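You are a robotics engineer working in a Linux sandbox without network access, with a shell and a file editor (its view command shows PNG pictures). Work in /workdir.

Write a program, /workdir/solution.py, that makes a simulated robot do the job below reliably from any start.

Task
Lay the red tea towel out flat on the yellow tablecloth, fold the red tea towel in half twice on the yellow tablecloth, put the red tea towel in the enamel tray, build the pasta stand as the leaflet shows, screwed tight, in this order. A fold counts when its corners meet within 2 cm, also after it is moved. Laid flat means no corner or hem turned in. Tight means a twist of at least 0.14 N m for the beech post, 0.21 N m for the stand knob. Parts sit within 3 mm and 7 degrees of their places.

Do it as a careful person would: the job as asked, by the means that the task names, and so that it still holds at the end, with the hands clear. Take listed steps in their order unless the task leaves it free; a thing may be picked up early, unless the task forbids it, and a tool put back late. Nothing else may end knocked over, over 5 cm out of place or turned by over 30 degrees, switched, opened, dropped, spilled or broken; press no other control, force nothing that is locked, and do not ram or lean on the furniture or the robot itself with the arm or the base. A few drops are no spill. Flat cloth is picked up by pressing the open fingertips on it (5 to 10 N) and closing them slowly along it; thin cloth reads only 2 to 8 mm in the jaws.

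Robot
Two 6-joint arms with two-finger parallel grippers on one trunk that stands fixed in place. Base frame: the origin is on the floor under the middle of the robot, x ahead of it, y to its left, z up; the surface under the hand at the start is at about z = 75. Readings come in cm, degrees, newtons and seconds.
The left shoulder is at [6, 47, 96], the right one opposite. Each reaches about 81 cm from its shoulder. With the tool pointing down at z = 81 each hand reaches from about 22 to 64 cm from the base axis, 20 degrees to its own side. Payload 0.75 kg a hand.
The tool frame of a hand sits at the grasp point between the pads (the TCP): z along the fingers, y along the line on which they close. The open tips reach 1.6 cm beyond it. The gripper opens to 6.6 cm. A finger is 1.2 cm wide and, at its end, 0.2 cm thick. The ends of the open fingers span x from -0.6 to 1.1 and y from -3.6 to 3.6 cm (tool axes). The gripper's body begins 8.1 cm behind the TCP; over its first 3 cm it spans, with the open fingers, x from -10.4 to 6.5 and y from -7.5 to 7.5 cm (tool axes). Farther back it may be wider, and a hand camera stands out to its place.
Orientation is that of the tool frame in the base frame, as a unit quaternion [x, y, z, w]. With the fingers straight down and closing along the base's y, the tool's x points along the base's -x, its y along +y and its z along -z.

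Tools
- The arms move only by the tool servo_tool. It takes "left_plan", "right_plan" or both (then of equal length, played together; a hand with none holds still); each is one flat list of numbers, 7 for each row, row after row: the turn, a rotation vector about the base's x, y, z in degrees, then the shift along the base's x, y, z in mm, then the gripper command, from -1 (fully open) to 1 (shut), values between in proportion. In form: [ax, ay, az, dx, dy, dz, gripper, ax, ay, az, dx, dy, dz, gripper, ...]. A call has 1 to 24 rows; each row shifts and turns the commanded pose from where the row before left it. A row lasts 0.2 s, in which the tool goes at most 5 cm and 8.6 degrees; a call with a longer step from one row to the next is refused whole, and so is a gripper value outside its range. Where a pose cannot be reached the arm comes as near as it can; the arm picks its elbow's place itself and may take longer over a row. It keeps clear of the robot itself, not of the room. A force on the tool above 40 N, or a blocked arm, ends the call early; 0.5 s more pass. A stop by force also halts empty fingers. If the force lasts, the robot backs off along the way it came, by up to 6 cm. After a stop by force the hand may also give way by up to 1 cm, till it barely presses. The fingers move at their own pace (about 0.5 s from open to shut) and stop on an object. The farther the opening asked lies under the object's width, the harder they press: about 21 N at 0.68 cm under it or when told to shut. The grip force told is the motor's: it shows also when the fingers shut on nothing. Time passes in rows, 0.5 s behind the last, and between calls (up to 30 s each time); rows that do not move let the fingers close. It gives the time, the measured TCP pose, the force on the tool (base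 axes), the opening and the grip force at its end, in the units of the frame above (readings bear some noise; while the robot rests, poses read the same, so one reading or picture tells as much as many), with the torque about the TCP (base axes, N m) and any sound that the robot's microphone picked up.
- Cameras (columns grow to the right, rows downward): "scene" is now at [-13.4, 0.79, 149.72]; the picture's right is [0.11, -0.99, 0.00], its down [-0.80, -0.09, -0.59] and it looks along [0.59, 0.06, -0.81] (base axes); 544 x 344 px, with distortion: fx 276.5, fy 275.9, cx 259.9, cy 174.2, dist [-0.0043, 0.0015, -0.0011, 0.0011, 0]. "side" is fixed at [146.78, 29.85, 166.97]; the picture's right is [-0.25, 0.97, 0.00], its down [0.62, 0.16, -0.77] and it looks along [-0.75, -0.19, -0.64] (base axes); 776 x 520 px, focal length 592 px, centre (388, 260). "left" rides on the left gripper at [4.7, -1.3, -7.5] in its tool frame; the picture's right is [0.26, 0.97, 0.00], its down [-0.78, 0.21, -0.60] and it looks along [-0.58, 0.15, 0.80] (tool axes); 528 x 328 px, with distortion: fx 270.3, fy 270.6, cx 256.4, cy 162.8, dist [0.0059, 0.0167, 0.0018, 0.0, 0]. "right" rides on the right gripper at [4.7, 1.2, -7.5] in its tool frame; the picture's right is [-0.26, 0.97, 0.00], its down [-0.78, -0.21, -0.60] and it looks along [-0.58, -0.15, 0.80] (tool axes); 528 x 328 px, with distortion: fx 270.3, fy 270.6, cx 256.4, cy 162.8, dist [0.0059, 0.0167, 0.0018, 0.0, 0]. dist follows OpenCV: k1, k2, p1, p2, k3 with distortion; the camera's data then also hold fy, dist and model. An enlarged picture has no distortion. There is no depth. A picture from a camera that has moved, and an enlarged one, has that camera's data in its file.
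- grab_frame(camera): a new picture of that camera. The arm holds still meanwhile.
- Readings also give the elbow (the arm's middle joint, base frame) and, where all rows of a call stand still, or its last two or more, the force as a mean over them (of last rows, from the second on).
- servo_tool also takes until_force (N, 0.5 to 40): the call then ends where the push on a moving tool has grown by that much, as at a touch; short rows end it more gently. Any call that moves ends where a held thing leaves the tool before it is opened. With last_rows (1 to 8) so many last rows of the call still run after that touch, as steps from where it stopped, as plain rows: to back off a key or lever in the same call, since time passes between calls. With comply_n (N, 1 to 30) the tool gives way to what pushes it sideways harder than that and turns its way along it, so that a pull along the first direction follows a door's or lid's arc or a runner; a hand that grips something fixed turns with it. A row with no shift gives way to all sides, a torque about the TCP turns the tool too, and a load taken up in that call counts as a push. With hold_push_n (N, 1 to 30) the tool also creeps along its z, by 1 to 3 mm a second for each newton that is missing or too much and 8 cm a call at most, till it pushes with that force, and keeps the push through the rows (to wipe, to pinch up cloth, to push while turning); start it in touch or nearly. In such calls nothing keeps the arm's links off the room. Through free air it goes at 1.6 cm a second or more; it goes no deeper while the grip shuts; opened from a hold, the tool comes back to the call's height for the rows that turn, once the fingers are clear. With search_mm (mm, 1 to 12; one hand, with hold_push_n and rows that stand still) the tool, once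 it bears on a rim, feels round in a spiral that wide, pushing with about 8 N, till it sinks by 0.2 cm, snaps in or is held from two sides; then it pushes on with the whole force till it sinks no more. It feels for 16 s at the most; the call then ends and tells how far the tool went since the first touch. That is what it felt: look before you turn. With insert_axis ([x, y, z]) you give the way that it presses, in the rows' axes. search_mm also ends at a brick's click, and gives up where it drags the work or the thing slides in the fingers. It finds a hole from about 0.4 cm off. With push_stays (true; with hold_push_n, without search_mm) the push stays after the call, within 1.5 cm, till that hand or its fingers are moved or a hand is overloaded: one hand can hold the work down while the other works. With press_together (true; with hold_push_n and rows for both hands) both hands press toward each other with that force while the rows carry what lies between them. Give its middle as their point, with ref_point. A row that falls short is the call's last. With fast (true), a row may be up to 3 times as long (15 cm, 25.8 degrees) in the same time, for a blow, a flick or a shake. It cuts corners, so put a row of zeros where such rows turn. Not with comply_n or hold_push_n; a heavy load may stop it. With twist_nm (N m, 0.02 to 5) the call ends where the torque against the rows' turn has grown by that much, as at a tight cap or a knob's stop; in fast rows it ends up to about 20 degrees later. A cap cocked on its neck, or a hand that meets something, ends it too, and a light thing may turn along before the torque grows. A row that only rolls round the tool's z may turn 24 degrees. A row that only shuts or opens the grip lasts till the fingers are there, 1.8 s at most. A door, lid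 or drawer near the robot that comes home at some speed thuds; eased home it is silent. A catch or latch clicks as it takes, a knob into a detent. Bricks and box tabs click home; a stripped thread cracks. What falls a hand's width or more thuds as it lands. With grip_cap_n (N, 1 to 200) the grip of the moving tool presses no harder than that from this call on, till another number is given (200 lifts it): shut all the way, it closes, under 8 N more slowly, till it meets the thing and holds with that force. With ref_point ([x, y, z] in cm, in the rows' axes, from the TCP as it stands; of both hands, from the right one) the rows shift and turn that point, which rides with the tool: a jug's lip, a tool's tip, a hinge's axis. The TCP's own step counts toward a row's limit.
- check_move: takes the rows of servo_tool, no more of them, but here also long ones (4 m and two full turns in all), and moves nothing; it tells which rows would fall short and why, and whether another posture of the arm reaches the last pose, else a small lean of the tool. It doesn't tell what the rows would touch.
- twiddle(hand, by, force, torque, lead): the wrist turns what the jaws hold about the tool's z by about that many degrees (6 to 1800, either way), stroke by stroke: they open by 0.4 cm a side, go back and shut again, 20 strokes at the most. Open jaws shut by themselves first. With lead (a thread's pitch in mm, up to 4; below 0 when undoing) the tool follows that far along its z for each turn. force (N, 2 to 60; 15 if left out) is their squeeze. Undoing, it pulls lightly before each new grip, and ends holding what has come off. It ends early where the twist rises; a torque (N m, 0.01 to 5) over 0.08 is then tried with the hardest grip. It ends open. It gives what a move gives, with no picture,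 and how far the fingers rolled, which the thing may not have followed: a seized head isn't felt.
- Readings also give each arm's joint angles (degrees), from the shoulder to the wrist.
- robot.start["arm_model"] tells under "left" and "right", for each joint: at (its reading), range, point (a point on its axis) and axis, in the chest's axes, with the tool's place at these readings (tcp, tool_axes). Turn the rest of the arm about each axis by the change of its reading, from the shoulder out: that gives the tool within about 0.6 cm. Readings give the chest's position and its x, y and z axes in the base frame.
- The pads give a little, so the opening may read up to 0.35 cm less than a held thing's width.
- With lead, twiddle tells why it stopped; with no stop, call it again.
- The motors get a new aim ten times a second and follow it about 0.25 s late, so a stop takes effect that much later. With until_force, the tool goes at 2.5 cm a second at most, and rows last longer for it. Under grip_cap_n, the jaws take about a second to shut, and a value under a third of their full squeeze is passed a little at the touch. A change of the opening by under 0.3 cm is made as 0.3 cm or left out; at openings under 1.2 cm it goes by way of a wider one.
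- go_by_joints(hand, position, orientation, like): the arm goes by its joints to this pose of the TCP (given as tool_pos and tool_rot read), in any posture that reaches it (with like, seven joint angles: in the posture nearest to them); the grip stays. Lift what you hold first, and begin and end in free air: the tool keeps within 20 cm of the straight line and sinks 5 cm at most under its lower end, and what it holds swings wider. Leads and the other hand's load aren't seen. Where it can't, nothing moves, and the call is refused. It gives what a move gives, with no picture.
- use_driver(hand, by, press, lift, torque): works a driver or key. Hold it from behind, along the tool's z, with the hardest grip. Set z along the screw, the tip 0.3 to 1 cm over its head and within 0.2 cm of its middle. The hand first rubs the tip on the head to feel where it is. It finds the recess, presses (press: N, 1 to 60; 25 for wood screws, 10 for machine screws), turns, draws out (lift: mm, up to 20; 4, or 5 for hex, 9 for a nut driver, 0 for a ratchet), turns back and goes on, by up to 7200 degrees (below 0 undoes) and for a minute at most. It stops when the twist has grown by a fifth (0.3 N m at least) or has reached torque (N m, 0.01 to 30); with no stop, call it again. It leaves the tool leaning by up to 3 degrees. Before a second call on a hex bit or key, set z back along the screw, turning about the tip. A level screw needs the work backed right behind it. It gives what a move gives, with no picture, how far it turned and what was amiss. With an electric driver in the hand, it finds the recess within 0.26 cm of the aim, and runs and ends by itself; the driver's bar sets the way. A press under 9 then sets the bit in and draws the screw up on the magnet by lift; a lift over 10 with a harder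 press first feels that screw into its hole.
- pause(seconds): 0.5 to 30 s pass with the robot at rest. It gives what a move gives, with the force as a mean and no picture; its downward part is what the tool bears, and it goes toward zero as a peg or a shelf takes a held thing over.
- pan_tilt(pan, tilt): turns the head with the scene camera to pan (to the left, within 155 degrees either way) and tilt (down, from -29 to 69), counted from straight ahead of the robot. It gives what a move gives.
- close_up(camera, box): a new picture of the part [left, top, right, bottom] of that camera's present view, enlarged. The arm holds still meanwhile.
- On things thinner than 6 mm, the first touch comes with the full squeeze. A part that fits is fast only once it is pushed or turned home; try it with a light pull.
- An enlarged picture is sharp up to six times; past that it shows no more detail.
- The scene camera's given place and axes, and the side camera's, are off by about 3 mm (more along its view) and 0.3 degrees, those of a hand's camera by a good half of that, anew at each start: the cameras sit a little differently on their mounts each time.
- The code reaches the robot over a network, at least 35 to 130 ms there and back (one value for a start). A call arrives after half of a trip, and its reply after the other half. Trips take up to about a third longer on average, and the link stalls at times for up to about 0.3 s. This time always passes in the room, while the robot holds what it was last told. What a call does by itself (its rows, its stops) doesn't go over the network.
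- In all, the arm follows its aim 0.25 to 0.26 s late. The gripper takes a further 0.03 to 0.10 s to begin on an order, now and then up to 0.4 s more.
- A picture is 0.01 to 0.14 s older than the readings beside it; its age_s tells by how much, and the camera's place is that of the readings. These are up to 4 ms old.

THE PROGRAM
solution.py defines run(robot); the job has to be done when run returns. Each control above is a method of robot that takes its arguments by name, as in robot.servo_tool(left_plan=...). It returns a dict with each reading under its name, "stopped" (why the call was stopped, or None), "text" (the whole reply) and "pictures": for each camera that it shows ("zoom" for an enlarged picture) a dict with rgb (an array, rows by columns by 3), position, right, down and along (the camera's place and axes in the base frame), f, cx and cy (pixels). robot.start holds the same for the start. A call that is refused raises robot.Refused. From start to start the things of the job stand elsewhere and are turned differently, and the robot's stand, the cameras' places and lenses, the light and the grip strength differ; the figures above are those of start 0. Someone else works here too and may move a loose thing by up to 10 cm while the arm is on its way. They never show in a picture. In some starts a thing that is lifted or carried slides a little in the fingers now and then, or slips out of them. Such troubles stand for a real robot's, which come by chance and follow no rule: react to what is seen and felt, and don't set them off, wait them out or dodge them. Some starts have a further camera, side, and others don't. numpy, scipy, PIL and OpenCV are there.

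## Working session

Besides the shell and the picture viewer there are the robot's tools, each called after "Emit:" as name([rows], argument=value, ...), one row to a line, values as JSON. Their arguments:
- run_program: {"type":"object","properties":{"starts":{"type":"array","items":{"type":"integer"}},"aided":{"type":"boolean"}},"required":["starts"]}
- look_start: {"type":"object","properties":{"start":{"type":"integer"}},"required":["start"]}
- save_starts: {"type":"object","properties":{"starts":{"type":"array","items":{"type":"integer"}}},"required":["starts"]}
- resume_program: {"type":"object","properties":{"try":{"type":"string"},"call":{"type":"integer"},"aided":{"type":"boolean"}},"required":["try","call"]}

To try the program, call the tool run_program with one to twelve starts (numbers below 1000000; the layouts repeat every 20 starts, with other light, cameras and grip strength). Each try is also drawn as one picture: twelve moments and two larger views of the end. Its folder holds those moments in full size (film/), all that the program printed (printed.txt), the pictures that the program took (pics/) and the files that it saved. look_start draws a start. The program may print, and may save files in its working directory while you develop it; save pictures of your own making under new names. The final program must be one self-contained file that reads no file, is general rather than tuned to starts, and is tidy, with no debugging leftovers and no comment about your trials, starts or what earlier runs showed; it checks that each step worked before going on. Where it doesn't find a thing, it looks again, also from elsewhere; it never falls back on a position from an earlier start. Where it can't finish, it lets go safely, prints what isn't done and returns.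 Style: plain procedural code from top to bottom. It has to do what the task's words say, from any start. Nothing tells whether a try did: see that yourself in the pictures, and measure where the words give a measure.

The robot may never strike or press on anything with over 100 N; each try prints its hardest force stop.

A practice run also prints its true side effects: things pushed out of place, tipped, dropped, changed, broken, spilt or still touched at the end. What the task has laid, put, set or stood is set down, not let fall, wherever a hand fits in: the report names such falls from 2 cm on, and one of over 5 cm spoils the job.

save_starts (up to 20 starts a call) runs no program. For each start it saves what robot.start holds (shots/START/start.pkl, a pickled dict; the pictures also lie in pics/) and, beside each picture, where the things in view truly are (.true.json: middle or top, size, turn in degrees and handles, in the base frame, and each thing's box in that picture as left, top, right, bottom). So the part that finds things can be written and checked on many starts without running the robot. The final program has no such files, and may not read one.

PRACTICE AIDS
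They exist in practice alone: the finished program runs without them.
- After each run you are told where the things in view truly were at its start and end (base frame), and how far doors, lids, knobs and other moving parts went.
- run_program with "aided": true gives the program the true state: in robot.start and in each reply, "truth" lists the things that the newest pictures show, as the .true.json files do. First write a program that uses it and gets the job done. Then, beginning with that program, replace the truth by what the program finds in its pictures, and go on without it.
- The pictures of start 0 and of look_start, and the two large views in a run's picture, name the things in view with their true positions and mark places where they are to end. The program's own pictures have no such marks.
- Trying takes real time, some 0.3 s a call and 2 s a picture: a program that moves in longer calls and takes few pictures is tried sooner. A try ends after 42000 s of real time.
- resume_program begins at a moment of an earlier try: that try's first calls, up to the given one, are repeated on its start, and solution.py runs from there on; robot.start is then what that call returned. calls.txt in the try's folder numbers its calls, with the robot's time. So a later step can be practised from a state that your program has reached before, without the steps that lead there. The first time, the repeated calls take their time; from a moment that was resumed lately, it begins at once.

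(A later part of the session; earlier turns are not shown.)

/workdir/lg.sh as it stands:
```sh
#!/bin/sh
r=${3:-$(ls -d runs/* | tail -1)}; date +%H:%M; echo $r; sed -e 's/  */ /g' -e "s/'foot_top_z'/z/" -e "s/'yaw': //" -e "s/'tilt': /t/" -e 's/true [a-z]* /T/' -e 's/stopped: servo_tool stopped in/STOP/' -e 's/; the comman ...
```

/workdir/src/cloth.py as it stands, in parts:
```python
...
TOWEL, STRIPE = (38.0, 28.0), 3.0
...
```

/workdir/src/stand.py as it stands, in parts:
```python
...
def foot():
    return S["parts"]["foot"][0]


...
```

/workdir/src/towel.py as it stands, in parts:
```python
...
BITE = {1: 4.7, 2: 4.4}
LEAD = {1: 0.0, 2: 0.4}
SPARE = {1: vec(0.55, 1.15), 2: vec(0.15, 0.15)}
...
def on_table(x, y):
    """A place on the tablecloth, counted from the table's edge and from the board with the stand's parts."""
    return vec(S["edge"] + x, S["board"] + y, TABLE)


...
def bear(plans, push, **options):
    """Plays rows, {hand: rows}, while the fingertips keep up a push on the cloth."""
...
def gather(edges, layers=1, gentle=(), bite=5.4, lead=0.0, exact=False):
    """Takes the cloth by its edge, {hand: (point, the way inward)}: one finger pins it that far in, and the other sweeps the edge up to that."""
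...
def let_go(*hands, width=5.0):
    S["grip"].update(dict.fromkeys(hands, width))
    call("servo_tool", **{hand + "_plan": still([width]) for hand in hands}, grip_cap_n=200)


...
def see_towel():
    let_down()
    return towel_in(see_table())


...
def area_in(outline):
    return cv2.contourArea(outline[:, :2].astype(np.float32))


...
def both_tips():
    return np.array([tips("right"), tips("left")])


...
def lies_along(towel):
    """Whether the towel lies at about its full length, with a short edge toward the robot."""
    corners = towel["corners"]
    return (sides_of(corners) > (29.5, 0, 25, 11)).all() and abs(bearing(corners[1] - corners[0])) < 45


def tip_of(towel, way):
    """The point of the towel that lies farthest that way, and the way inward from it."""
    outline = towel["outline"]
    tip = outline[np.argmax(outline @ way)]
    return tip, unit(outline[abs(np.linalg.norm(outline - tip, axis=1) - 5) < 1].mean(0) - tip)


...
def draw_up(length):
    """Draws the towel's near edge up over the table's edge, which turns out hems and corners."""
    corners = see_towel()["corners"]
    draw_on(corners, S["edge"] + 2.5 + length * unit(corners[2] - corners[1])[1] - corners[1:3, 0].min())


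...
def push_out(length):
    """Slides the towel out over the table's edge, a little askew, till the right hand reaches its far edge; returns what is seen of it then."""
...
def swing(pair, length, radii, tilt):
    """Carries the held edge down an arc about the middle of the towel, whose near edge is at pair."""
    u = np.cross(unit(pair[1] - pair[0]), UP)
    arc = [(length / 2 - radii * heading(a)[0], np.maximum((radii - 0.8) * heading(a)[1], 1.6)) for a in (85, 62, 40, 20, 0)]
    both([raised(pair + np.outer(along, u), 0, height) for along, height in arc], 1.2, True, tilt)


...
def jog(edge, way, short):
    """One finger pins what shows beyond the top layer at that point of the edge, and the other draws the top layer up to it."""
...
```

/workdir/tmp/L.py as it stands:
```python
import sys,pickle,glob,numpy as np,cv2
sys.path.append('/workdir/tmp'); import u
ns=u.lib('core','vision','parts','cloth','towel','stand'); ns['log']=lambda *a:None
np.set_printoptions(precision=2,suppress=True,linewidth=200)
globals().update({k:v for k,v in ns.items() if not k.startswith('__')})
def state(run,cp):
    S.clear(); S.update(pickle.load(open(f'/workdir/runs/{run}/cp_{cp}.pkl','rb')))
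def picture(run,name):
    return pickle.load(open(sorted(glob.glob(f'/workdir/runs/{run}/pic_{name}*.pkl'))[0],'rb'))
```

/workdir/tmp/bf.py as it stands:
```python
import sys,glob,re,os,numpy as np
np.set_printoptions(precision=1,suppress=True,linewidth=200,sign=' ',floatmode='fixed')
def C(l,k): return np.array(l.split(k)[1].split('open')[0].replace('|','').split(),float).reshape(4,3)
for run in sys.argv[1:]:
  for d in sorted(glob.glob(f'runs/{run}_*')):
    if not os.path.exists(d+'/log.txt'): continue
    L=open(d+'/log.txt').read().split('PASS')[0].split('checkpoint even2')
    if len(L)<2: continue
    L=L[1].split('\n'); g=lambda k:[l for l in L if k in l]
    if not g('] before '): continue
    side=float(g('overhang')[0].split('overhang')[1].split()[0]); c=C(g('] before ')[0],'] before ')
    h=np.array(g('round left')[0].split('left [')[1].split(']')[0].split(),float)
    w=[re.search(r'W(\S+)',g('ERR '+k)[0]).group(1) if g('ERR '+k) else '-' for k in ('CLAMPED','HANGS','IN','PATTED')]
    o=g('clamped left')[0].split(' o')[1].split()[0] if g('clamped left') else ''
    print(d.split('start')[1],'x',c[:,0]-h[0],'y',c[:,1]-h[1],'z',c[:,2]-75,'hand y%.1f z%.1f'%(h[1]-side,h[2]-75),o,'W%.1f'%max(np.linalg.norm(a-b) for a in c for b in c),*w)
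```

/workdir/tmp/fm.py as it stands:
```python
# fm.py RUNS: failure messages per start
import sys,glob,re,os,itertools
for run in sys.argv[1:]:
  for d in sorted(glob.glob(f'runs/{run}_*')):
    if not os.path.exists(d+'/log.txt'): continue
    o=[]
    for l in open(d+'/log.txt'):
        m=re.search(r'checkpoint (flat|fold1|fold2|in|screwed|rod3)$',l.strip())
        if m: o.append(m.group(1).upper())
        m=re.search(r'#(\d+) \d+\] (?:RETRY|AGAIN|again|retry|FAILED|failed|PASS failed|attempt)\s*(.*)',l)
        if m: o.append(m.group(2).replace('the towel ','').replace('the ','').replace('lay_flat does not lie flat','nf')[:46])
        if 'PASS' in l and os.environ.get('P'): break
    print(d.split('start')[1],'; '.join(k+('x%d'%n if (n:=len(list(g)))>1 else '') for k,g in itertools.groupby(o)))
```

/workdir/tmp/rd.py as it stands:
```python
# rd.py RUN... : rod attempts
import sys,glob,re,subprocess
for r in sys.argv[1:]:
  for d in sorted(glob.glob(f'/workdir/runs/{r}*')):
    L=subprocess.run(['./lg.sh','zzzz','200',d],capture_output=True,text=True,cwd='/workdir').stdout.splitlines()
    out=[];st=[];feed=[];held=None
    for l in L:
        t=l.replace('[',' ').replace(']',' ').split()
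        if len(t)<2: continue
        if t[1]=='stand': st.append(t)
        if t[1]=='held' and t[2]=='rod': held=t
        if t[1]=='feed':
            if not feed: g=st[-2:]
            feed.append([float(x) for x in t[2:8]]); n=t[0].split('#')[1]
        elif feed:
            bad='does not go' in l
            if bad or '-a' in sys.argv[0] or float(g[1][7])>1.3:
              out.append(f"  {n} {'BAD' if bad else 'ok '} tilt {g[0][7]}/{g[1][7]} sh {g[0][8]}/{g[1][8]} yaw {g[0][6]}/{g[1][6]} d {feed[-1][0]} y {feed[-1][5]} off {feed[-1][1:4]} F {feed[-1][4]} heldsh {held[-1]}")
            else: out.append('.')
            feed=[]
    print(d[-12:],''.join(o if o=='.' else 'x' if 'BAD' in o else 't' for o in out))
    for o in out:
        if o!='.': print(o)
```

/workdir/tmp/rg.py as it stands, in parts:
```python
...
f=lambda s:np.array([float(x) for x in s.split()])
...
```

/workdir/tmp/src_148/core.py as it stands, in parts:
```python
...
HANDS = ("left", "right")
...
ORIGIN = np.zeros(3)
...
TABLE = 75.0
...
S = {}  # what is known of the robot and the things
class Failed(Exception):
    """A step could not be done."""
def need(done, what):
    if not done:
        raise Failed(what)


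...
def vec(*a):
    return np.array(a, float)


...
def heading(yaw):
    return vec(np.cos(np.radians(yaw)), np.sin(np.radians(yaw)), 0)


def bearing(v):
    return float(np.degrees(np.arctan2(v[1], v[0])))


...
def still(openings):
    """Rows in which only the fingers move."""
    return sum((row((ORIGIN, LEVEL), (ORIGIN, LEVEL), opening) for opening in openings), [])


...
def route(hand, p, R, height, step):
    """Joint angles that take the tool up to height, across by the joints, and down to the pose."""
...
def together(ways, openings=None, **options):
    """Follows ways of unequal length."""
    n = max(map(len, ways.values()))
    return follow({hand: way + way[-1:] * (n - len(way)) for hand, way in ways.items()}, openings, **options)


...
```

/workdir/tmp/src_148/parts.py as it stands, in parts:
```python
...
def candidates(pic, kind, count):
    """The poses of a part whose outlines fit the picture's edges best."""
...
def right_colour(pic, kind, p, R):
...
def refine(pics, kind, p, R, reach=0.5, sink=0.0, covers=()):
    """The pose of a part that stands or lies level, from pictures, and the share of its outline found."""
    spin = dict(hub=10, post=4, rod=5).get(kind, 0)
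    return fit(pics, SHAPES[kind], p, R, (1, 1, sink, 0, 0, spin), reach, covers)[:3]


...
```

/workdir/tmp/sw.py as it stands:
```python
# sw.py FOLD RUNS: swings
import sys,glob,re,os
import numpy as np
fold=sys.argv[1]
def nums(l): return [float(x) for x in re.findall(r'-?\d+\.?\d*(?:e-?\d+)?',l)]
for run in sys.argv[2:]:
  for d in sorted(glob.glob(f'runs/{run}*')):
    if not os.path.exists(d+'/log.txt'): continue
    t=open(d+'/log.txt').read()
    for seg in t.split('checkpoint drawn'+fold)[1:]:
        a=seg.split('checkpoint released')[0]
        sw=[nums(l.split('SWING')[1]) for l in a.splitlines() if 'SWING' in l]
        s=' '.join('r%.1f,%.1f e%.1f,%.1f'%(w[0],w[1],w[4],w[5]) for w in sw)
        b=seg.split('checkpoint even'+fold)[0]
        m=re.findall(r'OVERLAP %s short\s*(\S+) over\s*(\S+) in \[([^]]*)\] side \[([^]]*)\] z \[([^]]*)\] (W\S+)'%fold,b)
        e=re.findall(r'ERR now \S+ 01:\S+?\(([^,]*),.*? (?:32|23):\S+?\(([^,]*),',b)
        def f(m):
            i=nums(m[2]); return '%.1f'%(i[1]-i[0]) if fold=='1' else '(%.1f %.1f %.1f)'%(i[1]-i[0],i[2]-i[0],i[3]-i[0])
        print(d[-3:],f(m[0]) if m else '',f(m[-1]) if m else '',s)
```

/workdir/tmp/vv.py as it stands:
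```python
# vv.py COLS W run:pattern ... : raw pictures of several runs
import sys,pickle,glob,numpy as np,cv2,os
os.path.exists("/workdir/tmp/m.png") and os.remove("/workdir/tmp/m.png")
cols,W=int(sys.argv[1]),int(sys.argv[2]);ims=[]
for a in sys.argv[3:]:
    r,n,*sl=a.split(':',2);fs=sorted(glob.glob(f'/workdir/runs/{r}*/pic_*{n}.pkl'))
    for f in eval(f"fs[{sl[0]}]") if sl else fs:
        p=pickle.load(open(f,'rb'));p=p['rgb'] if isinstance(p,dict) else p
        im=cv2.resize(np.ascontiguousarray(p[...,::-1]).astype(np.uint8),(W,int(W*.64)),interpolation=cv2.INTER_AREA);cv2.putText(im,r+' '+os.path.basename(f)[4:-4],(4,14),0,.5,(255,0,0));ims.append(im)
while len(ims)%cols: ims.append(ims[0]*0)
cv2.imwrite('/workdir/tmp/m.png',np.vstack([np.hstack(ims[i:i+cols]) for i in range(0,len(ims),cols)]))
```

```bash
cd /workdir && python3 tmp/sw.py 2 155 156 | cut -c1-190; head -12 tmp/pk.py; python3 tmp/pk.py 156 'checkpoint fold2@1' 240 242 243 244 246 247 248 249 251 258
```

```text
200 (1.2 -0.6 1.7) (0.8 -2.0 0.4) r8.0,8.0 e-0.1,1.3 r8.2,9.2 e0.0,0.7 r8.6,9.6 e0.1,0.4
201 (0.1 -1.7 -0.3) (0.0 -1.7 -0.5) r8.0,8.0 e1.0,0.6 r9.0,8.8 e0.6,0.4 r9.4,9.3 e0.5,0.2
202 (0.2 -0.5 0.7) (0.2 -0.4 0.3) r8.0,8.0 e1.0,0.7 r9.1,9.1 e0.3,0.2
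203 (0.2 -0.3 0.7) (0.1 -0.4 0.1) r8.0,8.0 e0.9,0.5 r8.8,8.7 e0.4,0.4
204 (-0.1 -1.2 -0.3) (-0.1 -1.2 -0.6) r8.0,8.0 e1.0,0.6 r8.1,8.8 e0.5,0.4 r8.2,9.3 e0.5,0.2
205 (0.2 -1.0 -0.1) (0.2 -1.0 -0.1) r8.0,8.0 e1.2,0.4 r8.9,8.5 e0.5,0.1
206 (1.1 -0.1 2.0) (0.7 -1.1 -0.5) r8.0,8.0 e0.8,1.5 r9.0,9.6 e0.0,0.7 r9.1,10.2 e0.0,0.0
207 (2.6 -1.1 2.7) (2.1 -1.4 0.4) r8.0,8.0 e0.8,4.8 r9.4,10.6 e-0.1,2.9 r10.2,12.0 e-0.3,2.0 r10.6,12.0 e-0.3,1.8 r10.7,12.0 e-0.2,1.6
210 (0.1 -3.0 1.0) (0.2 -3.1 0.4) r8.0,8.0 e0.7,0.3 r8.8,8.5 e0.7,0.3 r9.5,8.5 e0.3,0.2
211 (-0.1 -1.7 -1.1) (-0.1 -1.7 -1.1) r8.0,8.0 e1.5,0.6 r9.1,9.1 e0.6,0.3 r9.8,9.3 e0.0,0.0
218   r8.0,8.0 e0.3,0.7 r8.5,8.7 e0.2,0.5
238   r8.0,8.0 e-0.3,3.5 r8.7,10.7 e-0.4,0.9 r9.0,11.4 e-1.1,-0.2 r7.5,10.9 e-1.4,3.0 r7.2,12.0 e-2.0,1.8
240 (0.5 -1.2 1.1) (0.5 -1.1 -0.2) r7.7,7.7 e2.1,1.5 r8.3,8.9 e1.1,0.6 r8.6,9.6 e0.6,0.4 r9.2,10.0 e0.0,0.0
242 (0.1 -2.4 -1.8) (0.1 -2.4 -1.8) r7.7,7.7 e1.4,0.3 r7.7,8.4 e1.0,0.2 r8.1,8.8 e0.6,0.1
243 (1.7 -1.3 0.9) (1.5 -1.1 0.5) r7.7,7.7 e1.0,1.8 r7.6,8.8 e0.6,0.8 r8.0,9.5 e0.4,0.4
244 (0.2 -0.5 1.4) (0.1 0.6 2.0) r7.7,7.7 e0.6,1.3 r8.0,8.5 e0.3,0.9 r8.8,8.9 e-0.5,0.5
245   r7.7,7.7 e-1.8,-1.3 r6.5,6.7 e-1.6,2.6 r6.5,7.8 e-4.3,1.9 r6.5,8.0 e-2.5,0.7 r6.5,8.8 e-7.6,4.8 r6.5,8.7 e-1.0,-0.2 r6.5,11.7 e-4.8,0.6 r6.5,11.4 e-5.4,0.7
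246 (0.2 -1.1 1.1) (0.3 -1.1 0.0) r7.7,7.7 e0.9,1.1 r7.9,8.5 e0.7,0.9 r8.3,9.0 e-0.1,0.5
247 (0.2 -1.1 0.0) (0.2 -1.1 0.0) r7.7,7.7 e1.1,0.4 r8.3,8.3 e0.5,0.2
248 (1.3 -2.8 1.0) (1.0 -2.4 -0.1) r7.7,7.7 e1.4,3.8 r8.0,10.3 e1.1,0.8 r8.7,10.9 e0.7,0.2 r9.4,11.3 e-0.1,0.9 r9.5,11.9 e0.4,-0.1
249 (0.2 -0.7 1.0) (0.2 -0.8 0.2) r7.7,7.7 e1.0,1.5 r7.6,7.9 e0.9,1.4 r8.2,8.6 e0.2,0.8 r8.6,9.2 e0.4,0.2
251 (0.2 -0.9 0.3) (0.2 -0.9 0.1) r7.7,7.7 e1.1,1.0 r8.2,8.4 e0.7,0.8 r8.7,8.8 e0.4,0.4
258 (0.4 -0.9 0.7) (0.2 0.2 1.6) r7.7,7.7 e1.1,1.3 r7.7,8.5 e0.5,0.4
# top views centred on the towel: pk.py RUN 'regex of log line' offset starts...   (last scene picture at or before that call + offset)
import sys,pickle,glob,re,os,numpy as np,cv2
ns={'log':lambda *a:0};exec(''.join(open(f'/workdir/src/{p}.py').read() for p in ('core','vision','parts','cloth')),ns)
run=sys.argv[1];pats=sys.argv[2].split(',');starts=sys.argv[3:];rows=[]
H=float(os.environ.get('H',13));cell=2*H/(1600/len(starts))
for pat in pats:
    pat,k=pat.split('@');k=int(k);ims=[]
    for s in starts:
        d=f'/workdir/runs/{run}_start{s}';m=re.search(r'#(\d+) \d+\]\s*'+pat,open(d+'/log.txt').read());n=int(round(2*H/cell))
        im=np.zeros((n,n,3),np.uint8)
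        if m:
            fs=sorted(glob.glob(d+'/pic_*_scene.pkl'));i=sum(int(f.split('pic_')[1][:4])<=int(m[1]) for f in fs)-1+k
```

View /workdir/tmp/m.png

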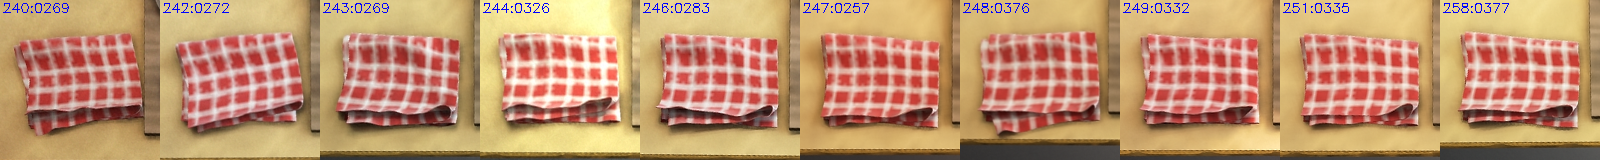

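```bash
cd /workdir
python3 - <<'E'
import sys; sys.path.append('tmp'); from ed import F
with F('towel') as f:
    f.rep("BITE = {1: 4.7, 2: 4.4}","BITE = {1: 4.7, 2: 4.5}")
    f.rep('''        radii = np.clip(length / 2 - (both_tips() - pair) @ u + np.minimum(excess, np.maximum(0.6, excess - 0.6)), length / 2 - 7.5, length / 2 - 2)
        if (abs(excess) < (0.55, 0.5)).all():
            break
    if beyond and excess[0] > -0.2:
        swing(pair, length, radii + vec(beyond, -0.25), tilt)
''','''        wider = np.clip(length / 2 - (both_tips() - pair) @ u + np.minimum(excess, np.maximum(0.6, excess - 0.6)), length / 2 - 7.5, length / 2 - 2)
        even = abs(excess) < (0.55, 0.5)
        radii = np.where(even, radii, wider)
        if even.all():
            break
    if beyond and excess[0] > -0.2:
        swing(pair, length, vec(wider[0] + beyond, radii[1] - 0.1), tilt)
''')
    f.rep("length, 0.35, 9, SPARE[2], 0.75)","length, 0.0, 9, SPARE[2], 0.65)")
    f.rep("max(0.25, short - 1.6), 5.0, 5","max(0.42, short - 1.6), 5.0, 5")
    f.rep('''        if short > 1.15 - 0.3 * fold:
            jog(''','''        if short > 1.15 - 0.25 * fold and not floor:
            jog(''')
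    f.rep("        if short < 0.9:\n            break","        if short < 0.9 + 2 * floor:\n            break")
    f.rep("side + 0.7, TABLE - 0.8), yaw","side + 0.7, TABLE - 0.1), yaw")
    f.rep('''those of the gentle hands with less force;''','''if gentle with less force;''')
    f.rep("max(b, 1.25 * (hand in gentle))","max(b, 1.25 * gentle)")
    f.rep("bear({hand: still([0] * 3) for hand in gentle}","bear({hand: still([0] * 3) for hand in drifts}")
    f.rep("layers=1, gentle=(), bite","layers=1, gentle=True, bite")
    f.rep("left=(corners[3] - inset * v, u)), 1, HANDS)","left=(corners[3] - inset * v, u)))")
    f.rep("heading(205 + 25 * (-1) ** k))), 1, HANDS, 3.6)","heading(205 + 25 * (-1) ** k))), bite=3.6)")
    f.rep("-10, 12)))), 1, HANDS)","-10, 12)))))")
    f.rep("heading(215))), 1, HANDS, 3.6)","heading(215))), bite=3.6)")
    f.rep("layers, bite=BITE[layers], lead=LEAD[layers], exact=True)","layers, False, BITE[layers], LEAD[layers], exact=True)")
    f.rep('''    """Gets two opposite corners out of a heap, beginning with its top layer: what hangs lowest is a corner, and from a corner the opposite one."""
    (tip, inward), by, goal = tip_of(towel, heading(145)), ORIGIN, on_table(4, 2.5)
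    gather(dict(left=(tip + 4 * inward, inward)), 0, HANDS, 3.2)
''','''    """Gets two opposite corners out of a heap, or by its top layer out of a packet: what hangs lowest is a corner, and from a corner the opposite one."""
    (tip, inward), by, goal = tip_of(towel, heading(145)), ORIGIN, on_table(4, 2.5)
    if area_in(towel["outline"]) < 0.35 * np.prod(TOWEL):
        gather(dict(left=(tip + 4 * inward, inward)), 0, bite=3.2)
    else:
        gather(dict(left=(tip, inward)), bite=4.2)
''')
    f.rep('''        towel = see_towel()
        for k in np.flatnonzero(''','''        towel = see_towel()
        if not lies_along(towel) and (towel["corners"][2] - towel["corners"][1])[1] > TOWEL[1] - 3:  # a corner that lies folded far in falls out over the edge
            push_out(TOWEL[0])
            draw_up(TOWEL[0] - 9)
            draw_up(TOWEL[0])
            towel = see_towel()
        for k in np.flatnonzero(''')
with F('core') as f:
    f.rep('''    reply = together({hand: route(hand, p, R, height, step) for hand, (p, R) in goals.items()}, openings, **options)
    need(not reply["stopped"], "an arm was stopped on its way")''','''    for _ in range(2):
        stopped = together({hand: route(hand, p, R, height, step) for hand, (p, R) in goals.items()}, openings, **options)["stopped"]
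        if "left the tool" not in str(stopped):
            break
    need(not stopped, "an arm was stopped on its way")''')
E
grep -n "travel(" src/stand.py | cut -c1-110; python3 tmp/fm.py 156 | sed 's/.*FOLD2; //' | cut -c1-420
```

```text
58:    travel({hand: (drawn_in(hand, p + 7 * back, R), R)}, TABLE + height, opening=OPEN)
118:    travel({"right": arc[0]})
346:    travel({"right": (meeting, tool(way, 45))}, TABLE + 16, 3.5)
355:    travel({"left": top(9)}, TABLE + 30, opening=OPEN)
383:    travel({"right": holding_at("right", place + 3 * UP, R)}, TABLE + 9, 3.5)
401:    travel({"left": (drawn_in("left", at_height(S["parts"][name][0], TABLE + 30), tool(0)), tool(0))}, TAB
417:    travel({"left": over}, over[0][2] + 2, 3.5)
419:    travel({"right": leaning("right", foot() + height * UP - 16 * heading(way), tool(way, lean), way)}, TA
585:    travel({"right": (mouth - (ROD + 8.4) * inward + 0.9 * UP, tool(bearing(inward), SLANT))}, TABLE + 16,
IN; SCREWED; a rod does not go into hub; an arm was stopped on its way; a rod does not go into hub; ROD3
241 does not lie flat; a hand did not get hold of towelx2; an arm was stopped on its way; a hand did not get hold of towel; tray did not come along; an arm was stopped on its way; there is no room to build where both hands rea
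IN; an arm was stopped on its way; fingers miss washer; SCREWED; ROD3
IN; corners do not meet in tray; foot has slipped; knob does not go on; SCREWED; a rod does not go into hub; ROD3
IN; there is no room to build where both hands rea
is not folded evenly; there is no room to build where both hands rea
IN; SCREWED; a rod does not go into hub; ROD3
IN; fingers miss washer; SCREWED; an arm was stopped on its way; a rod does not go into hubx2; a rod has slipped in fingers; fingers miss rod; a rod does not go into hub; a rod has slipped in fingers; a rod lies out of reachx5
IN; SCREWED; a rod does not go into hubx2; ROD3
IN; foot has slipped; fingers miss washer; SCREWED; a rod does not go into hubx4; ROD3
IN; SCREWED; a rod does not go into hubx2; ROD3
left arm does not reach [47.0, 68.0, 79.0]; towel's corners do not stand out over table's x2; an arm was stopped on its way; fingers miss washer; SCREWED; a rod does not go into hub; a rod has slipped in fingers; a rod lies out of reachx5
```

```bash
cd /workdir && python3 - <<'E'
import sys; sys.path.append('tmp'); from ed import F
with F('core') as f:
    f.rep('''    for _ in range(2):
        stopped = together({hand: route(hand, p, R, height, step) for hand, (p, R) in goals.items()}, openings, **options)["stopped"]
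        if "left the tool" not in str(stopped):
            break
    need(not stopped, "an arm was stopped on its way")''','''    reply = together({hand: route(hand, p, R, height, step) for hand, (p, R) in goals.items()}, openings, **options)
    need(not reply["stopped"], "an arm was stopped on its way")''')
with F('towel') as f:
    f.rep('''    need(min(S["opening"][hand] for hand in edges) > 0.15, "a hand did not get hold of the towel")''','''    if min(S["opening"][hand] for hand in edges) < 0.15:
        let_go(*edges)
        raise Failed("a hand did not get hold of the towel")''')
E
for s in 242 247 249 258 251; do echo == $s; awk '/checkpoint hub/{p=1} /checkpoint washer/{p=0} p' runs/156_start$s/log.txt | grep -E "spot|take|AGAIN|stopped|  down \[" | sed 's/^[^#]*#//; s/ [0-9]*\]//; s/  */ /g' | cut -c1-135 | head -12; done
```

```text
== 242
486 spot washer [ 48.26 -12.13 76.7 ] [-0.29 0.22 -0. ] [-0. 0. 0.] 0.96
494 take washer [-0.02 -0.03 -0.04] [-0.4 0.05 -0.15] [-5.02 -4.01 1.05] 2.39
495 stopped: servo_tool stopped in row 2 (right hand): the held thing left the tool; the commanded pose is now the measured one
495 AGAIN an arm was stopped on its way
501 spot washer [ 49.25 -14.35 75.9 ] [ 0.68 -0.19 -0.8 ] [-0. 0. 0.] 0.95
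508 take washer [-0.26 -0.01 -0.49] [ 0.42 -0.68 0.08] [-5.12 -3.39 15.22] 0.0
510 AGAIN the fingers miss the washer
516 spot washer [ 49.22 -14.82 75.9 ] [ 0.66 -0.22 -0.8 ] [-0. 0. 0.] 0.97
519 take washer [-0. -0.05 0.05] [ 0.02 -0.11 0.11] [-5.77 -4.52 2.63] 2.44
522 down [-0.11 0.02 0.16] [-0.1 -0.3 2.1]
523 down [-0.08 0.1 0.02] [ 0.7 -0.3 4.2]
529 spot washer [34. 5.48 75.9 ] [-0.01 -0.07 -0. ] [-0. 0. -0.] 0.85
== 247
484 spot washer [ 48.7 -13.05 76.7 ] [-0.23 0.3 -0. ] [-0. 0. -0.] 0.94
488 take washer [-0.01 -0.03 0.02] [ 0.19 0.15 -0.07] [-5.9 -4.76 2. ] 2.41
491 down [-0.01 0.03 0.08] [1.5 1.3 8.5]
492 down [0. 0.09 0.09] [ 0.1 -0.4 6.2]
498 spot washer [34.53 4.64 75.9 ] [ 0.07 -0.09 -0. ] [ 0. 0. -0.] 0.85
504 stopped: servo_tool stopped in row 2 (left hand): the force on the tool passed its limit at 40 N (the readings are from after the s
504 take washer [ 0.02 -0.03 -0.07] [ 0.21 0.39 -0.12] [-1.75 3.2 6.25] 0.0
506 AGAIN the fingers miss the washer
514 spot washer [34.37 4.09 75.9 ] [ 0.49 0.01 -0.8 ] [-0. 0. -0.] 0.84
518 take washer [0.02 0. 0.07] [0.37 0.2 0.16] [-1.77 2.76 1.92] 2.41
== 249
649 spot washer [ 48.65 -13.15 76.7 ] [-0.47 0.32 -0. ] [-0. 0. 0.] 0.95
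655 take washer [-0.02 0.04 -0.09] [-0.43 -0.12 -0.01] [-7.01 -5.82 1.27] 0.0
657 AGAIN the fingers miss the washer
663 spot washer [ 48.77 -13.19 76.7 ] [-0.05 0.01 -0. ] [-0. 0. 0.] 0.95
670 take washer [0.09 0.01 0.03] [ 0.17 0.11 -0.04] [-3.26 -2.73 1.06] 2.42
673 down [-0.34 -0.08 -0.02] [0.8 0.2 1.5]
680 spot washer [34.3 4.2 75.9] [-0. -0.17 -0. ] [-0. 0. -0.] 0.85
685 take washer [ 0.02 -0.04 -0.03] [ 0.33 -0.19 0.33] [-4.24 6.86 0.46] 2.42
== 258
746 spot washer [ 48.57 -11.21 76.7 ] [-0.03 0.19 -0. ] [-0. 0. 0.] 0.96
752 take washer [-0.03 0.09 -0.09] [0.11 0.73 0.15] [-4.69 -4.04 1.71] 0.0
754 AGAIN the fingers miss the washer
760 spot washer [ 48.97 -13.26 75.9 ] [ 0.76 -0.21 -0.8 ] [-0. 0. 0.] 0.97
767 take washer [-0.02 0.07 0.06] [0.42 0.44 0.1 ] [-4.28 -2.86 0.86] 2.42
770 down [-0.04 -0.18 -0.09] [-1.3 -1.6 2.8]
776 spot washer [33.94 6.17 75.9 ] [ 0.03 0.2 -0. ] [ 0. 0. -0.] 0.85
782 take washer [-0.04 0.03 0.03] [-0.04 -0.22 0.26] [ 0.18 -0.23 1.42] 2.44
== 251
593 spot washer [ 48.45 -12.3 76.7 ] [-0.08 0.3 -0. ] [-0. 0. -0.] 0.96
599 take washer [-0.09 0.06 0.01] [ 0.1 0.46 -0.04] [-2.87 -1.56 0.78] 2.4
602 down [-0.06 -0.28 -0.02] [ 0.2 -1.7 2.4]
608 spot washer [31.6 5.37 75.9 ] [-0.01 -0.11 -0. ] [0. 0. 0.] 0.93
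611 take washer [-0.05 0.04 -0.05] [-0.21 -0.27 -0.13] [ 1.24 -0.88 3.62] 2.42
```

```bash
cd /workdir && python3 tmp/rd.py 156 | cut -c1-200 | head -40; awk '/checkpoint screwed/{p=1} p' runs/156_start258/log.txt | grep -B22 -A3 "has slipped" | grep -v " stand \|see_rods" | sed 's/^[^#]*#//; s/ [0-9]*\]//; s/  */ /g' | cut -c1-175
```

```text
156_start240 .x...t.x..
  817 BAD tilt 0.5/0.84 sh 0.93/0.79 yaw -28.52/-28.49 d 0.31 y 0.39 off [0.12, -0.15, 0.44] F -14.72 heldsh 0.88
  973 ok  tilt 1.39/1.72 sh 0.93/0.76 yaw -164.11/-164.1 d 1.84 y 0.29 off [-0.09, -0.04, 0.72] F -17.68 heldsh 0.89
  1073 BAD tilt 0.52/0.67 sh 0.92/0.77 yaw 16.5/16.46 d 0.29 y 0.4 off [0.2, -0.01, 0.66] F -17.18 heldsh 0.9
156_start241 
156_start242 ........
156_start243 .x.......
  842 BAD tilt 0.84/0.46 sh 0.92/0.77 yaw -28.86/-28.64 d 0.31 y 0.23 off [0.08, 0.08, 0.41] F -13.67 heldsh 0.81
156_start244 
156_start245 
156_start246 .......x.
  1063 BAD tilt 2.01/1.53 sh 0.89/0.81 yaw 105.89/105.88 d 0.2 y 0.11 off [0.18, -0.01, 0.23] F -12.55 heldsh 0.65
156_start247 ..xx...x.
  808 BAD tilt 0.35/0.39 sh 0.94/0.82 yaw 61.85/61.92 d 0.26 y 0.32 off [0.08, -0.25, 0.3] F -19.26 heldsh 0.86
  833 BAD tilt 0.35/0.39 sh 0.94/0.81 yaw 61.51/61.5 d 0.14 y 0.13 off [0.12, 0.0, 0.51] F -16.15 heldsh 0.9
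  1034 BAD tilt 1.34/1.33 sh 0.88/0.67 yaw -73.83/-73.25 d 0.43 y 0.34 off [-0.12, 0.01, 0.32] F -13.34 heldsh 0.72
156_start248 ..x....x..
  1058 BAD tilt 0.77/0.42 sh 0.96/0.78 yaw 61.27/61.48 d 0.22 y 0.12 off [0.24, -0.1, 0.55] F -13.93 heldsh 0.78
  1265 BAD tilt 1.04/0.86 sh 0.86/0.77 yaw 16.6/16.65 d 0.27 y 0.31 off [0.15, -0.22, 0.66] F -15.47 heldsh 0.82
156_start249 .xxx.x......
  927 BAD tilt 0.72/0.56 sh 0.95/0.78 yaw -31.34/-31.28 d 0.31 y 0.19 off [0.05, -0.13, 0.39] F -14.93 heldsh 0.82
  952 BAD tilt 0.31/0.17 sh 0.95/0.77 yaw -31.44/-31.33 d 0.09 y 0.15 off [-0.01, -0.11, 0.31] F -16.56 heldsh 0.84
  976 BAD tilt 0.27/0.08 sh 0.96/0.79 yaw -31.67/-31.66 d 0.11 y 0.18 off [0.22, 0.03, 0.79] F -16.38 heldsh 0.85
  1042 BAD tilt 0.38/0.1 sh 0.93/0.83 yaw 60.94/60.93 d -0.34 y -0.01 off [-0.29, 0.03, 0.52] F -8.38 heldsh 0.81
156_start251 x.x...t.tt
  806 BAD tilt 0.11/0.4 sh 0.9/0.79 yaw -120.12/-120.4 d 0.27 y 0.27 off [-0.28, -0.04, 0.42] F -18.33 heldsh 0.86
  873 BAD tilt 1.16/1.53 sh 0.9/0.82 yaw -26.16/-25.99 d 0.24 y 0.24 off [0.09, -0.03, 0.1] F -13.11 heldsh 0.85
  1028 ok  tilt 1.53/1.68 sh 0.91/0.77 yaw -163.87/-164.06 d 1.92 y 0.31 off [-0.01, -0.03, 0.41] F -16.47 heldsh 0.88
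  1112 ok  tilt 1.44/1.48 sh 0.89/0.79 yaw 16.04/16.08 d 2.14 y 0.32 off [0.01, -0.02, 0.15] F -18.56 heldsh 0.8
  1154 ok  tilt 1.63/1.6 sh 0.88/0.75 yaw 106.59/106.8 d 1.89 y 0.36 off [0.06, -0.03, 0.3] F -17.98 heldsh 0.84
156_start258 x..
  1035 BAD tilt 0.32/0.36 sh 0.91/0.83 yaw -112.15/-111.55 d 0.4 y 0.26 off [-0.23, -0.06, 0.15] F -17.87 heldsh 0.76
1099 feed -0.95 0.15 -0.01 0.59 -8.23 -0.0
1100 feed -0.58 0.02 0.01 0.73 -8.06 -0.0
1101 feed -0.33 0.03 -0.01 0.64 -8.51 -0.0
1102 feed -0.02 0.05 -0.08 0.61 -8.36 -0.0
1103 feed 0.36 0.05 -0.06 0.69 -8.67 0.01
1104 feed 1.08 0.06 -0.05 0.61 -8.35 0.01
1105 feed 1.47 0.05 -0.04 0.69 -8.91 0.01
1106 feed 1.74 0.1 -0.04 0.45 -15.05 0.13
1110 rods -29:1.65/92 -119:1.65/92
1110 checkpoint rod6
1120 lifted left [ 43.6 20.8 101.3] t0.95 o2.83 F[ -8.5 6. -12.4] right [ 34.9 5. 101.9] t1.38 o3.46 F[2.4 7.6 1.5]
1121 roll -89.12 -88.44 [-0.03, 0.16, -0.05] [-3.9 2.1 -4. ] [ 43.83 20.72 102.97] [-1.01 -0.18 0. ] 2.81
1123 lowered left [ 43.8 20.5 101.3] t-0.64 o2.79 F[ 1.3 -4. 7.4] right [ 34.9 5. 101.9] t1.38 o3.46 F[4.5 7.7 1.1]
1126 spot rod 2 [35.18 -8.77 77.1 ] [-0.45 0.1 -0. ] [ 0. -0. 0.5] 0.96
1130 take rod 2 [-0.1 0.06 -0.08] [ 0.17 -0.1 -0.02] [-1.98 -5.32 3.83] 0.85
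1132 held rod 2 [ -9.22 -12. 21.44] by [0.83 0.08 0.69] at [-0.89 0.08 3.64] axis [-0.5 0. 0.86] tilt 108.16 0.85
1143 AGAIN a rod has slipped in the fingers
```

```bash
cd /workdir && cd tmp && python3 - <<'E'
from L import *
for r in ('156_start258','156_start247'):
    state(r,'failed'); print(S['spare'],foot(),S['strays'],{k:(v[0],round(bearing(v[1][:,2]))) for k,v in S['parts'].items() if 'rod' in k})
    print([f.split('pic_')[1][:-4] for f in sorted(glob.glob(f'../runs/{r}/pic_*'))[-32:]])
E
cd ..; awk '/checkpoint screwed/{p=1} p' runs/156_start247/log.txt | grep -E "AGAIN|spot|take|held|stopped" | tail -22 | sed 's/^[^#]*#//; s/ [0-9]*\]//; s/  */ /g' | cut -c1-150
```

```text
[49.33  4.42 75.9 ] [43.8  20.54 75.  ] {'rod 2'} {'rod 0': (array([ 35.64, -12.63,  77.1 ]), 1), 'rod 1': (array([ 35.27, -16.41,  77.1 ]), 1), 'rod 3': (array([ 34.42, -20.19,  77.1 ]), 1), 'rod 5': (array([ 35.93, -27.69,  77.1 ]), 1), 'rod 6': (array([ 35.87, -23.93,  77.1 ]), 1), 'rod 2': (array([49.82, 23.38, 77.1 ]), 20)}
['1083_scene', '1085_right', '1090_scene', '1092_scene', '1093_left', '1095_scene', '1096_left', '1110_scene', '1113_scene', '1114_left', '1124_scene', '1126_right', '1132_scene', '1140_scene', '1141_scene', '1142_scene', '1143_scene', '1146_scene', '1147_left', '1151_scene', '1154_scene', '1155_left', '1161_scene', '1164_scene', '1165_left', '1170_scene', '1173_scene', '1174_left', '1177_scene', '1180_scene', '1181_left', '1185_scene']
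[49.87  2.6  75.9 ] [41.17 20.4  75.  ] {'rod'} {'rod': (array([20.96, 57.23, 77.1 ]), 91)}
['1053_left', '1068_scene', '1071_scene', '1072_left', '1082_scene', '1084_scene', '1085_scene', '1086_scene', '1089_right', '1096_scene', '1104_scene', '1105_scene', '1106_scene', '1107_scene', '1108_scene', '1109_scene', '1110_scene', '1113_scene', '1114_left', '1119_scene', '1122_scene', '1123_left', '1126_scene', '1129_scene', '1130_left', '1134_scene', '1137_scene', '1138_left', '1143_scene', '1146_scene', '1147_left', '1151_scene']
973 spot rod 4 [ 36.11 -25.34 77.1 ] [ 0.17 0.33 -0. ] [ 0. -0. 1.47] 0.99
977 take rod 4 [0.07 0.01 0.04] [ 0.34 -0.31 0.1 ] [-2.05 -2.21 3.04] 0.87
979 held rod 4 [ -6.77 -12.44 21.72] by [0.07 0.03 0.59] at [-2.25 0.03 3.84] axis [-0.66 -0. 0.75] tilt 97.22 0.87
982 held rod 4 [ -6.34 -11.84 23.18] by [-0.17 -0.06 -0.02] at [-2.42 -0.04 3.81] axis [-0.67 0.01 0.74] tilt 89.55 0.79
985 held rod 4 [ -6.04 -10.88 23.59] by [ 0.07 -0.02 -0.06] at [-2.35 -0.06 3.76] axis [-0.67 0.01 0.74] tilt 89.59 0.79
1016 spot rod 6 [ 36.19 -29.15 77.1 ] [0.25 0.31 0. ] [ 0. -0. 1.33] 0.99
1019 take rod 6 [-0. 0.05 -0.03] [ 0.11 -0.08 -0.04] [-1.67 -2.39 2.97] 0.87
1021 held rod 6 [ -6.72 -12.22 22.03] by [-0.16 0.06 0.41] at [-2.41 0.06 3.73] axis [-0.72 0. 0.69] tilt 92.03 0.82
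1024 held rod 6 [ -6.73 -11.79 22.8 ] by [-0.08 -0.12 0.08] at [-2.49 -0.06 3.81] axis [-0.73 0.01 0.69] tilt 89.88 0.78
1027 held rod 6 [ -5.6 -10.68 23.76] by [-0.05 -0.05 0.02] at [-2.54 -0.11 3.83] axis [-0.73 0.01 0.69] tilt 89.7 0.72
1036 AGAIN a rod does not go into the hub
1047 held rod 6 [ -6.78 -12.37 22.04] by [0.29 0.04 0.25] at [-2.25 -0.07 4.08] axis [-0.7 0.01 0.72] tilt 93.51 0.77
1050 held rod 6 [ -6.73 -11.92 23.19] by [-0.25 0.04 -0.29] at [-2.5 -0.03 3.79] axis [-0.7 0.01 0.71] tilt 90.12 0.76
1053 held rod 6 [ -5.89 -10.74 23.57] by [0.03 0.01 0.02] at [-2.47 -0.02 3.81] axis [-0.7 0.01 0.71] tilt 89.53 0.74
1089 spot rod [32.19 -8.43 76.4 ] [ 0.47 0.04 -0.7 ] [ 0. -0. -0.] 0.98
1094 take rod [ 0.08 -0.12 0.01] [ 0.65 -0.35 -0.14] [-4.88 -5.72 3.06] 0.87
1096 held rod [ -6.67 -12.59 23.24] by [-0.11 0.04 0.18] at [-2.87 0.04 2.56] axis [-0.94 0. 0.34] tilt 70.49 0.96
1110 AGAIN a rod has slipped in the fingers
1119 AGAIN a rod lies out of reach
1126 AGAIN a rod lies out of reach
1134 AGAIN a rod lies out of reach
1143 AGAIN a rod lies out of reach
```

```bash
cd /workdir && python3 tmp/vv.py 3 520 156_start258:1132_scene 156_start258:1140_scene 156_start258:1142_scene 156_start247:1096_scene 156_start247:1104_scene 156_start247:1105_scene; grep -n "def search" -A42 src/parts.py; grep -n "def table_views" -A8 src/parts.py
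```

```text
119:def search(pics, kind, count=1, taken=()):
120-    """Finds up to count parts of a kind in pictures of the scene camera, and checks each in a close-up."""
121-    hopes = sorted((c for pic in pics for c in candidates(pic, kind, count + len(taken) + 4)), key=lambda c: -c[2])
122-    found, tried, views = [], list(taken), []
123-    for p, R, _ in hopes:
124-        if len(found) == count or len(tried) > len(taken) + count + 3 or any(overlap(kind, (p, R), t) for t in tried):
125-            continue
126-        tried.append((p, R))
127-        points = extent(kind, p, R)
128-        view = next((v for v in views if inside(v, project(v, points), 8).all()), None) or look("scene", points, 3)
129-        views.append(view)
130-        p, R, share = refine([view], kind, p, R)
131-        if share > CLEAR[kind] and right_colour(view, kind, p, R):
132-            found.append((p, R))
133-    return found
134-
135-
136-def shapes_of(name):
137-    """The foot goes with all that is built on it."""
138-    return SHAPES[kind_of(name)] + (S["built"] if name == "foot" else [])
139-
140-
141-def known_shapes(but=None):
142-    return [s for name, (p, R) in S["parts"].items() if name != but for s in placed(shapes_of(name), p, R)]
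143-
144-
145-def kind_of(name):
146-    return name.split()[0]
147-
148-
149-# ---------------------------------------------------------------- finding the arms' errors
150-
151-def sight(pic, reach):
152-    """Notes where the known parts put the camera of a hand's picture."""
153-    centre = np.mean([p for p, _ in S["parts"].values()], 0)
154-    shapes, tries = placed(known_shapes(), -centre, LEVEL), []
155-    for roll in (0, -2.5, 2.5, -5, 5)[:5 if reach > 1.5 else 1]:
156-        tries.append(fit([pic], shapes, centre, rot(roll * pic["axes"][:, 2]), (1, 1, 1, 4, 4, 4), reach))
157-    p, R, share, firmness = fit([pic], shapes, *max(tries, key=lambda t: t[2])[:2], (2, 2, 2, 6, 6, 6), 0.2)
158-    values, vectors = np.linalg.eigh(firmness)
159-    weight = vectors * np.sqrt(1 / (1 / np.maximum(values, 1e-6) + 0.06 ** 2))
160-    pic["sight"] = (R.T @ (pic["eye"] - p) + centre, R.T @ pic["axes"], centre, weight) if share > 0.5 else None
161-    return share
206:def table_views():
207-    """Pictures of the scene camera that cover the whole work area."""
208-    return [look("scene", box_corners((22, 70), ys, (TABLE,))) for ys in ((-44, 16), (6, 66))]
209-
210-
211-def survey():
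212-    """Finds all parts of the stand."""
213-    park()
214-    point_head(*HEAD)
```

View /workdir/tmp/m.png

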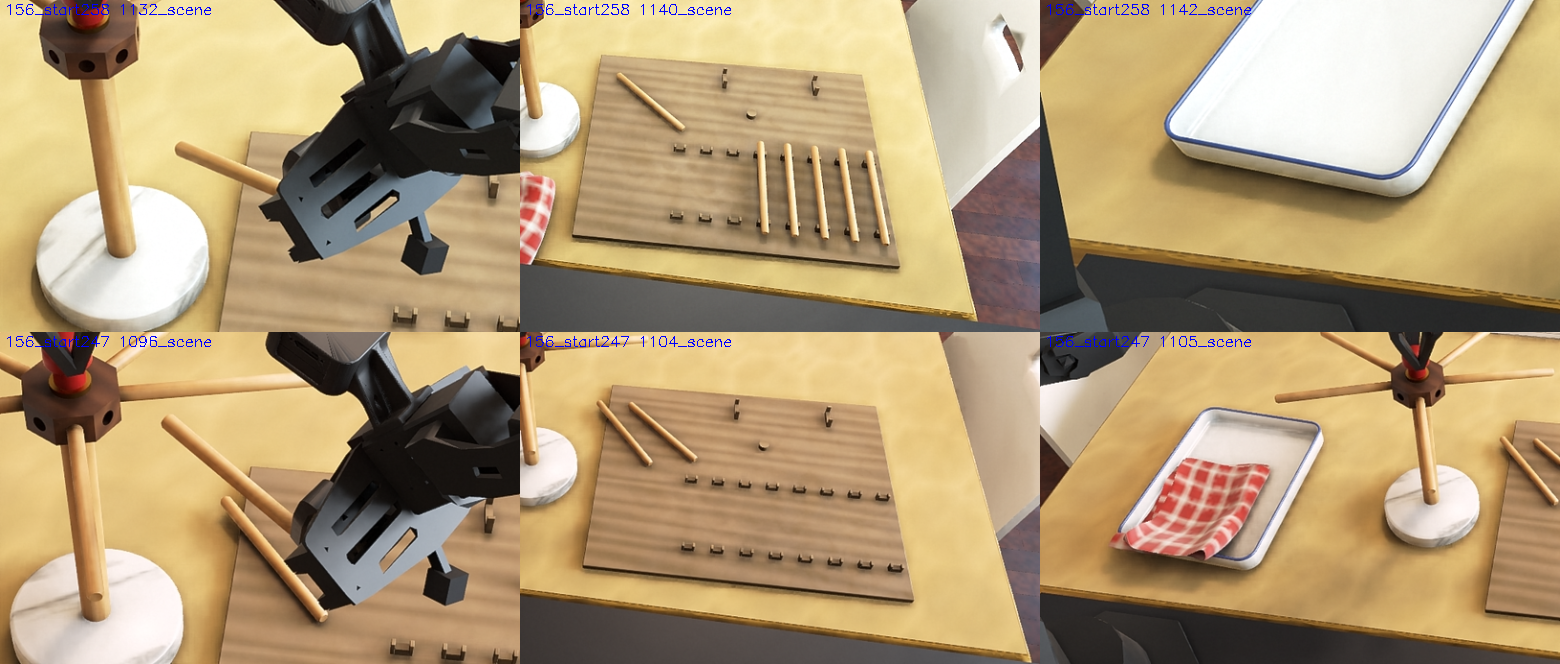

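```bash
cd /workdir && sed -n 62,118p src/parts.py; grep -n "^CLEAR\|^USUAL" src/parts.py; cd tmp; python3 - <<'E'
from L import *
for r,ns_ in (('156_start258',('1140','1141')),('156_start247',('1104','1105'))):
    state(r,'failed')
    for n in ns_:
        pic=picture(r,n)
        print(r,n,*['(%.0f %.0f %.0f %.2f %.2f %d)'%(p[0],p[1],bearing(R[:,2]),s,(f:=refine([pic],'rod',p,R))[2],right_colour(pic,'rod',*f[:2])) for p,R,s in candidates(pic,'rod',9)])
E
```

```text
    poses = dict(post=[lying(a) for a in range(0, 360, 3)], rod=[lying(a) for a in range(0, 180, 3)],
                 hub=[rot(a * UP) for a in (0, 15, 30)]).get(kind, [LEVEL])
    size = [cv2.getOptimalDFTSize(n + 180) for n in field.shape]
    spectrum, best, which = fft.fft2(field.astype(np.complex64), size), np.zeros(field.shape), np.zeros(field.shape, int)
    for k, R in enumerate(poses):
        pattern, total = np.zeros(size, np.complex64), None
        for shapes, weight in ((SHAPES[kind], 1), (BEYOND.get(kind, ()), -1)):
            _, pixels, normals = edges(dict(pic, covers=()), placed(shapes, middle, R), spacing=1.5)
            if len(pixels):
                at, total = on_level(pic, pixels, level), total or len(pixels)
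                along = unit(on_level(pic, pixels + normals[:, ::-1] * (0.1, -0.1), level) - at)
                cells = tuple(np.round((at - middle)[:, :2] / cell).astype(int).T)
                np.add.at(pattern, cells, -weight * (along[:, 0] + 1j * along[:, 1]) ** 2 / total)
        score = fft.ifft2(spectrum * fft.fft2(pattern).conj()).real[:field.shape[0], :field.shape[1]]
        which[score > best] = k
        best = np.maximum(best, score)
    found = []
    rows, columns = np.nonzero((best == cv2.dilate(best, np.ones((9, 9)))) & (best > 0.15))
    for k in np.argsort(-best[rows, columns])[:400]:
        p, R = at_height(points[rows[k], columns[k]], z), poses[which[rows[k], columns[k]]]
        if len(found) < count and not any(overlap(kind, (p, R), f) for f in found) and right_colour(pic, kind, p, R):
            found.append((p, R, best[rows[k], columns[k]]))
    return [f for f in found if inside(pic, project(pic, extent(kind, *f[:2]))).all()]


def overlap(kind, a, b):
    gap = a[0] - b[0]
    if kind in LYING:
        return abs(gap @ a[1][:, 2]) < 12 and norm(np.cross(gap, a[1][:, 2])) < 1.6 or norm(gap) < 2
    return norm(gap) < 2


def colour(pic, kind, p, R):
    """Of the points on a part: brightness, and green and blue as shares of red."""
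    pixels = project(pic, p + np.array(SPOTS[kind]) @ R.T)
    r, g, b = sample(pic["rgb"], pixels[:, None])[:, 0].T + 5.0
    return r, g / r, b / r


def right_colour(pic, kind, p, R):
    bright, green, blue = (np.median(c) for c in colour(pic, kind, p, R))
    if kind == "knob":
        return np.sort(colour(pic, kind, p, R)[1])[-3] < 0.7 and blue > 0.6 * green
    if kind in LYING:
        return bright > 110 and 0.66 < green < 1.02 and blue < 0.93 * green
    if kind == "foot":
        return bright > 120 and blue > 0.75
    hole = project(pic, p + np.array([0.15 * heading(90 * k) * k / 2 + SPOTS[kind][0][2] * UP for k in range(5)]) @ R.T)
    return green > 0.6 and sample(pic["rgb"], hole[:, None])[..., 0].min() < 0.62 * bright


def refine(pics, kind, p, R, reach=0.5, sink=0.0, covers=()):
    """The pose of a part that stands or lies level, from pictures, and the share of its outline found."""
    spin = dict(hub=10, post=4, rod=5).get(kind, 0)
    return fit(pics, SHAPES[kind], p, R, (1, 1, sink, 0, 0, spin), reach, covers)[:3]


26:CLEAR = dict(foot=0.62, hub=0.55, washer=0.72, knob=0.68, post=0.66, rod=0.72)  # the share of its outline that a part has to show
27:USUAL = dict(foot=0.9, hub=0.9, washer=1.7, knob=0.9, post=2.7, rod=2.1)  # height of the origin over the table as the kit is laid out
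156_start258 1140 (36 -16 3 0.97 0.71 1) (36 -13 3 0.97 0.79 1) (36 -24 3 0.93 0.69 1) (36 -20 3 0.92 0.76 1) (36 -28 3 0.86 0.80 1) (50 23 21 0.67 0.78 1) (25 7 90 0.62 0.63 1) (21 8 87 0.60 0.75 1) (26 -22 93 0.59 0.74 1)
156_start258 1141 (28 55 90 0.74 0.69 1) (50 23 21 0.73 0.78 1) (21 34 90 0.57 0.71 1) (32 12 0 0.56 0.44 1)
156_start247 1104 (48 8 42 0.79 0.70 1) (67 15 105 0.66 0.43 1) (48 22 15 0.64 0.61 1) (25 3 90 0.60 0.74 1) (26 -23 93 0.59 0.67 1) (21 -36 93 0.58 0.75 1) (34 11 3 0.57 0.47 1) (41 12 162 0.53 0.37 1)
156_start247 1105 (36 44 0 0.82 0.41 1) (48 8 36 0.81 0.77 0) (54 24 18 0.68 0.83 1) (52 49 87 0.67 0.69 1) (60 41 108 0.62 0.51 1) (67 14 102 0.60 0.39 1) (21 58 93 0.59 0.74 1)
```

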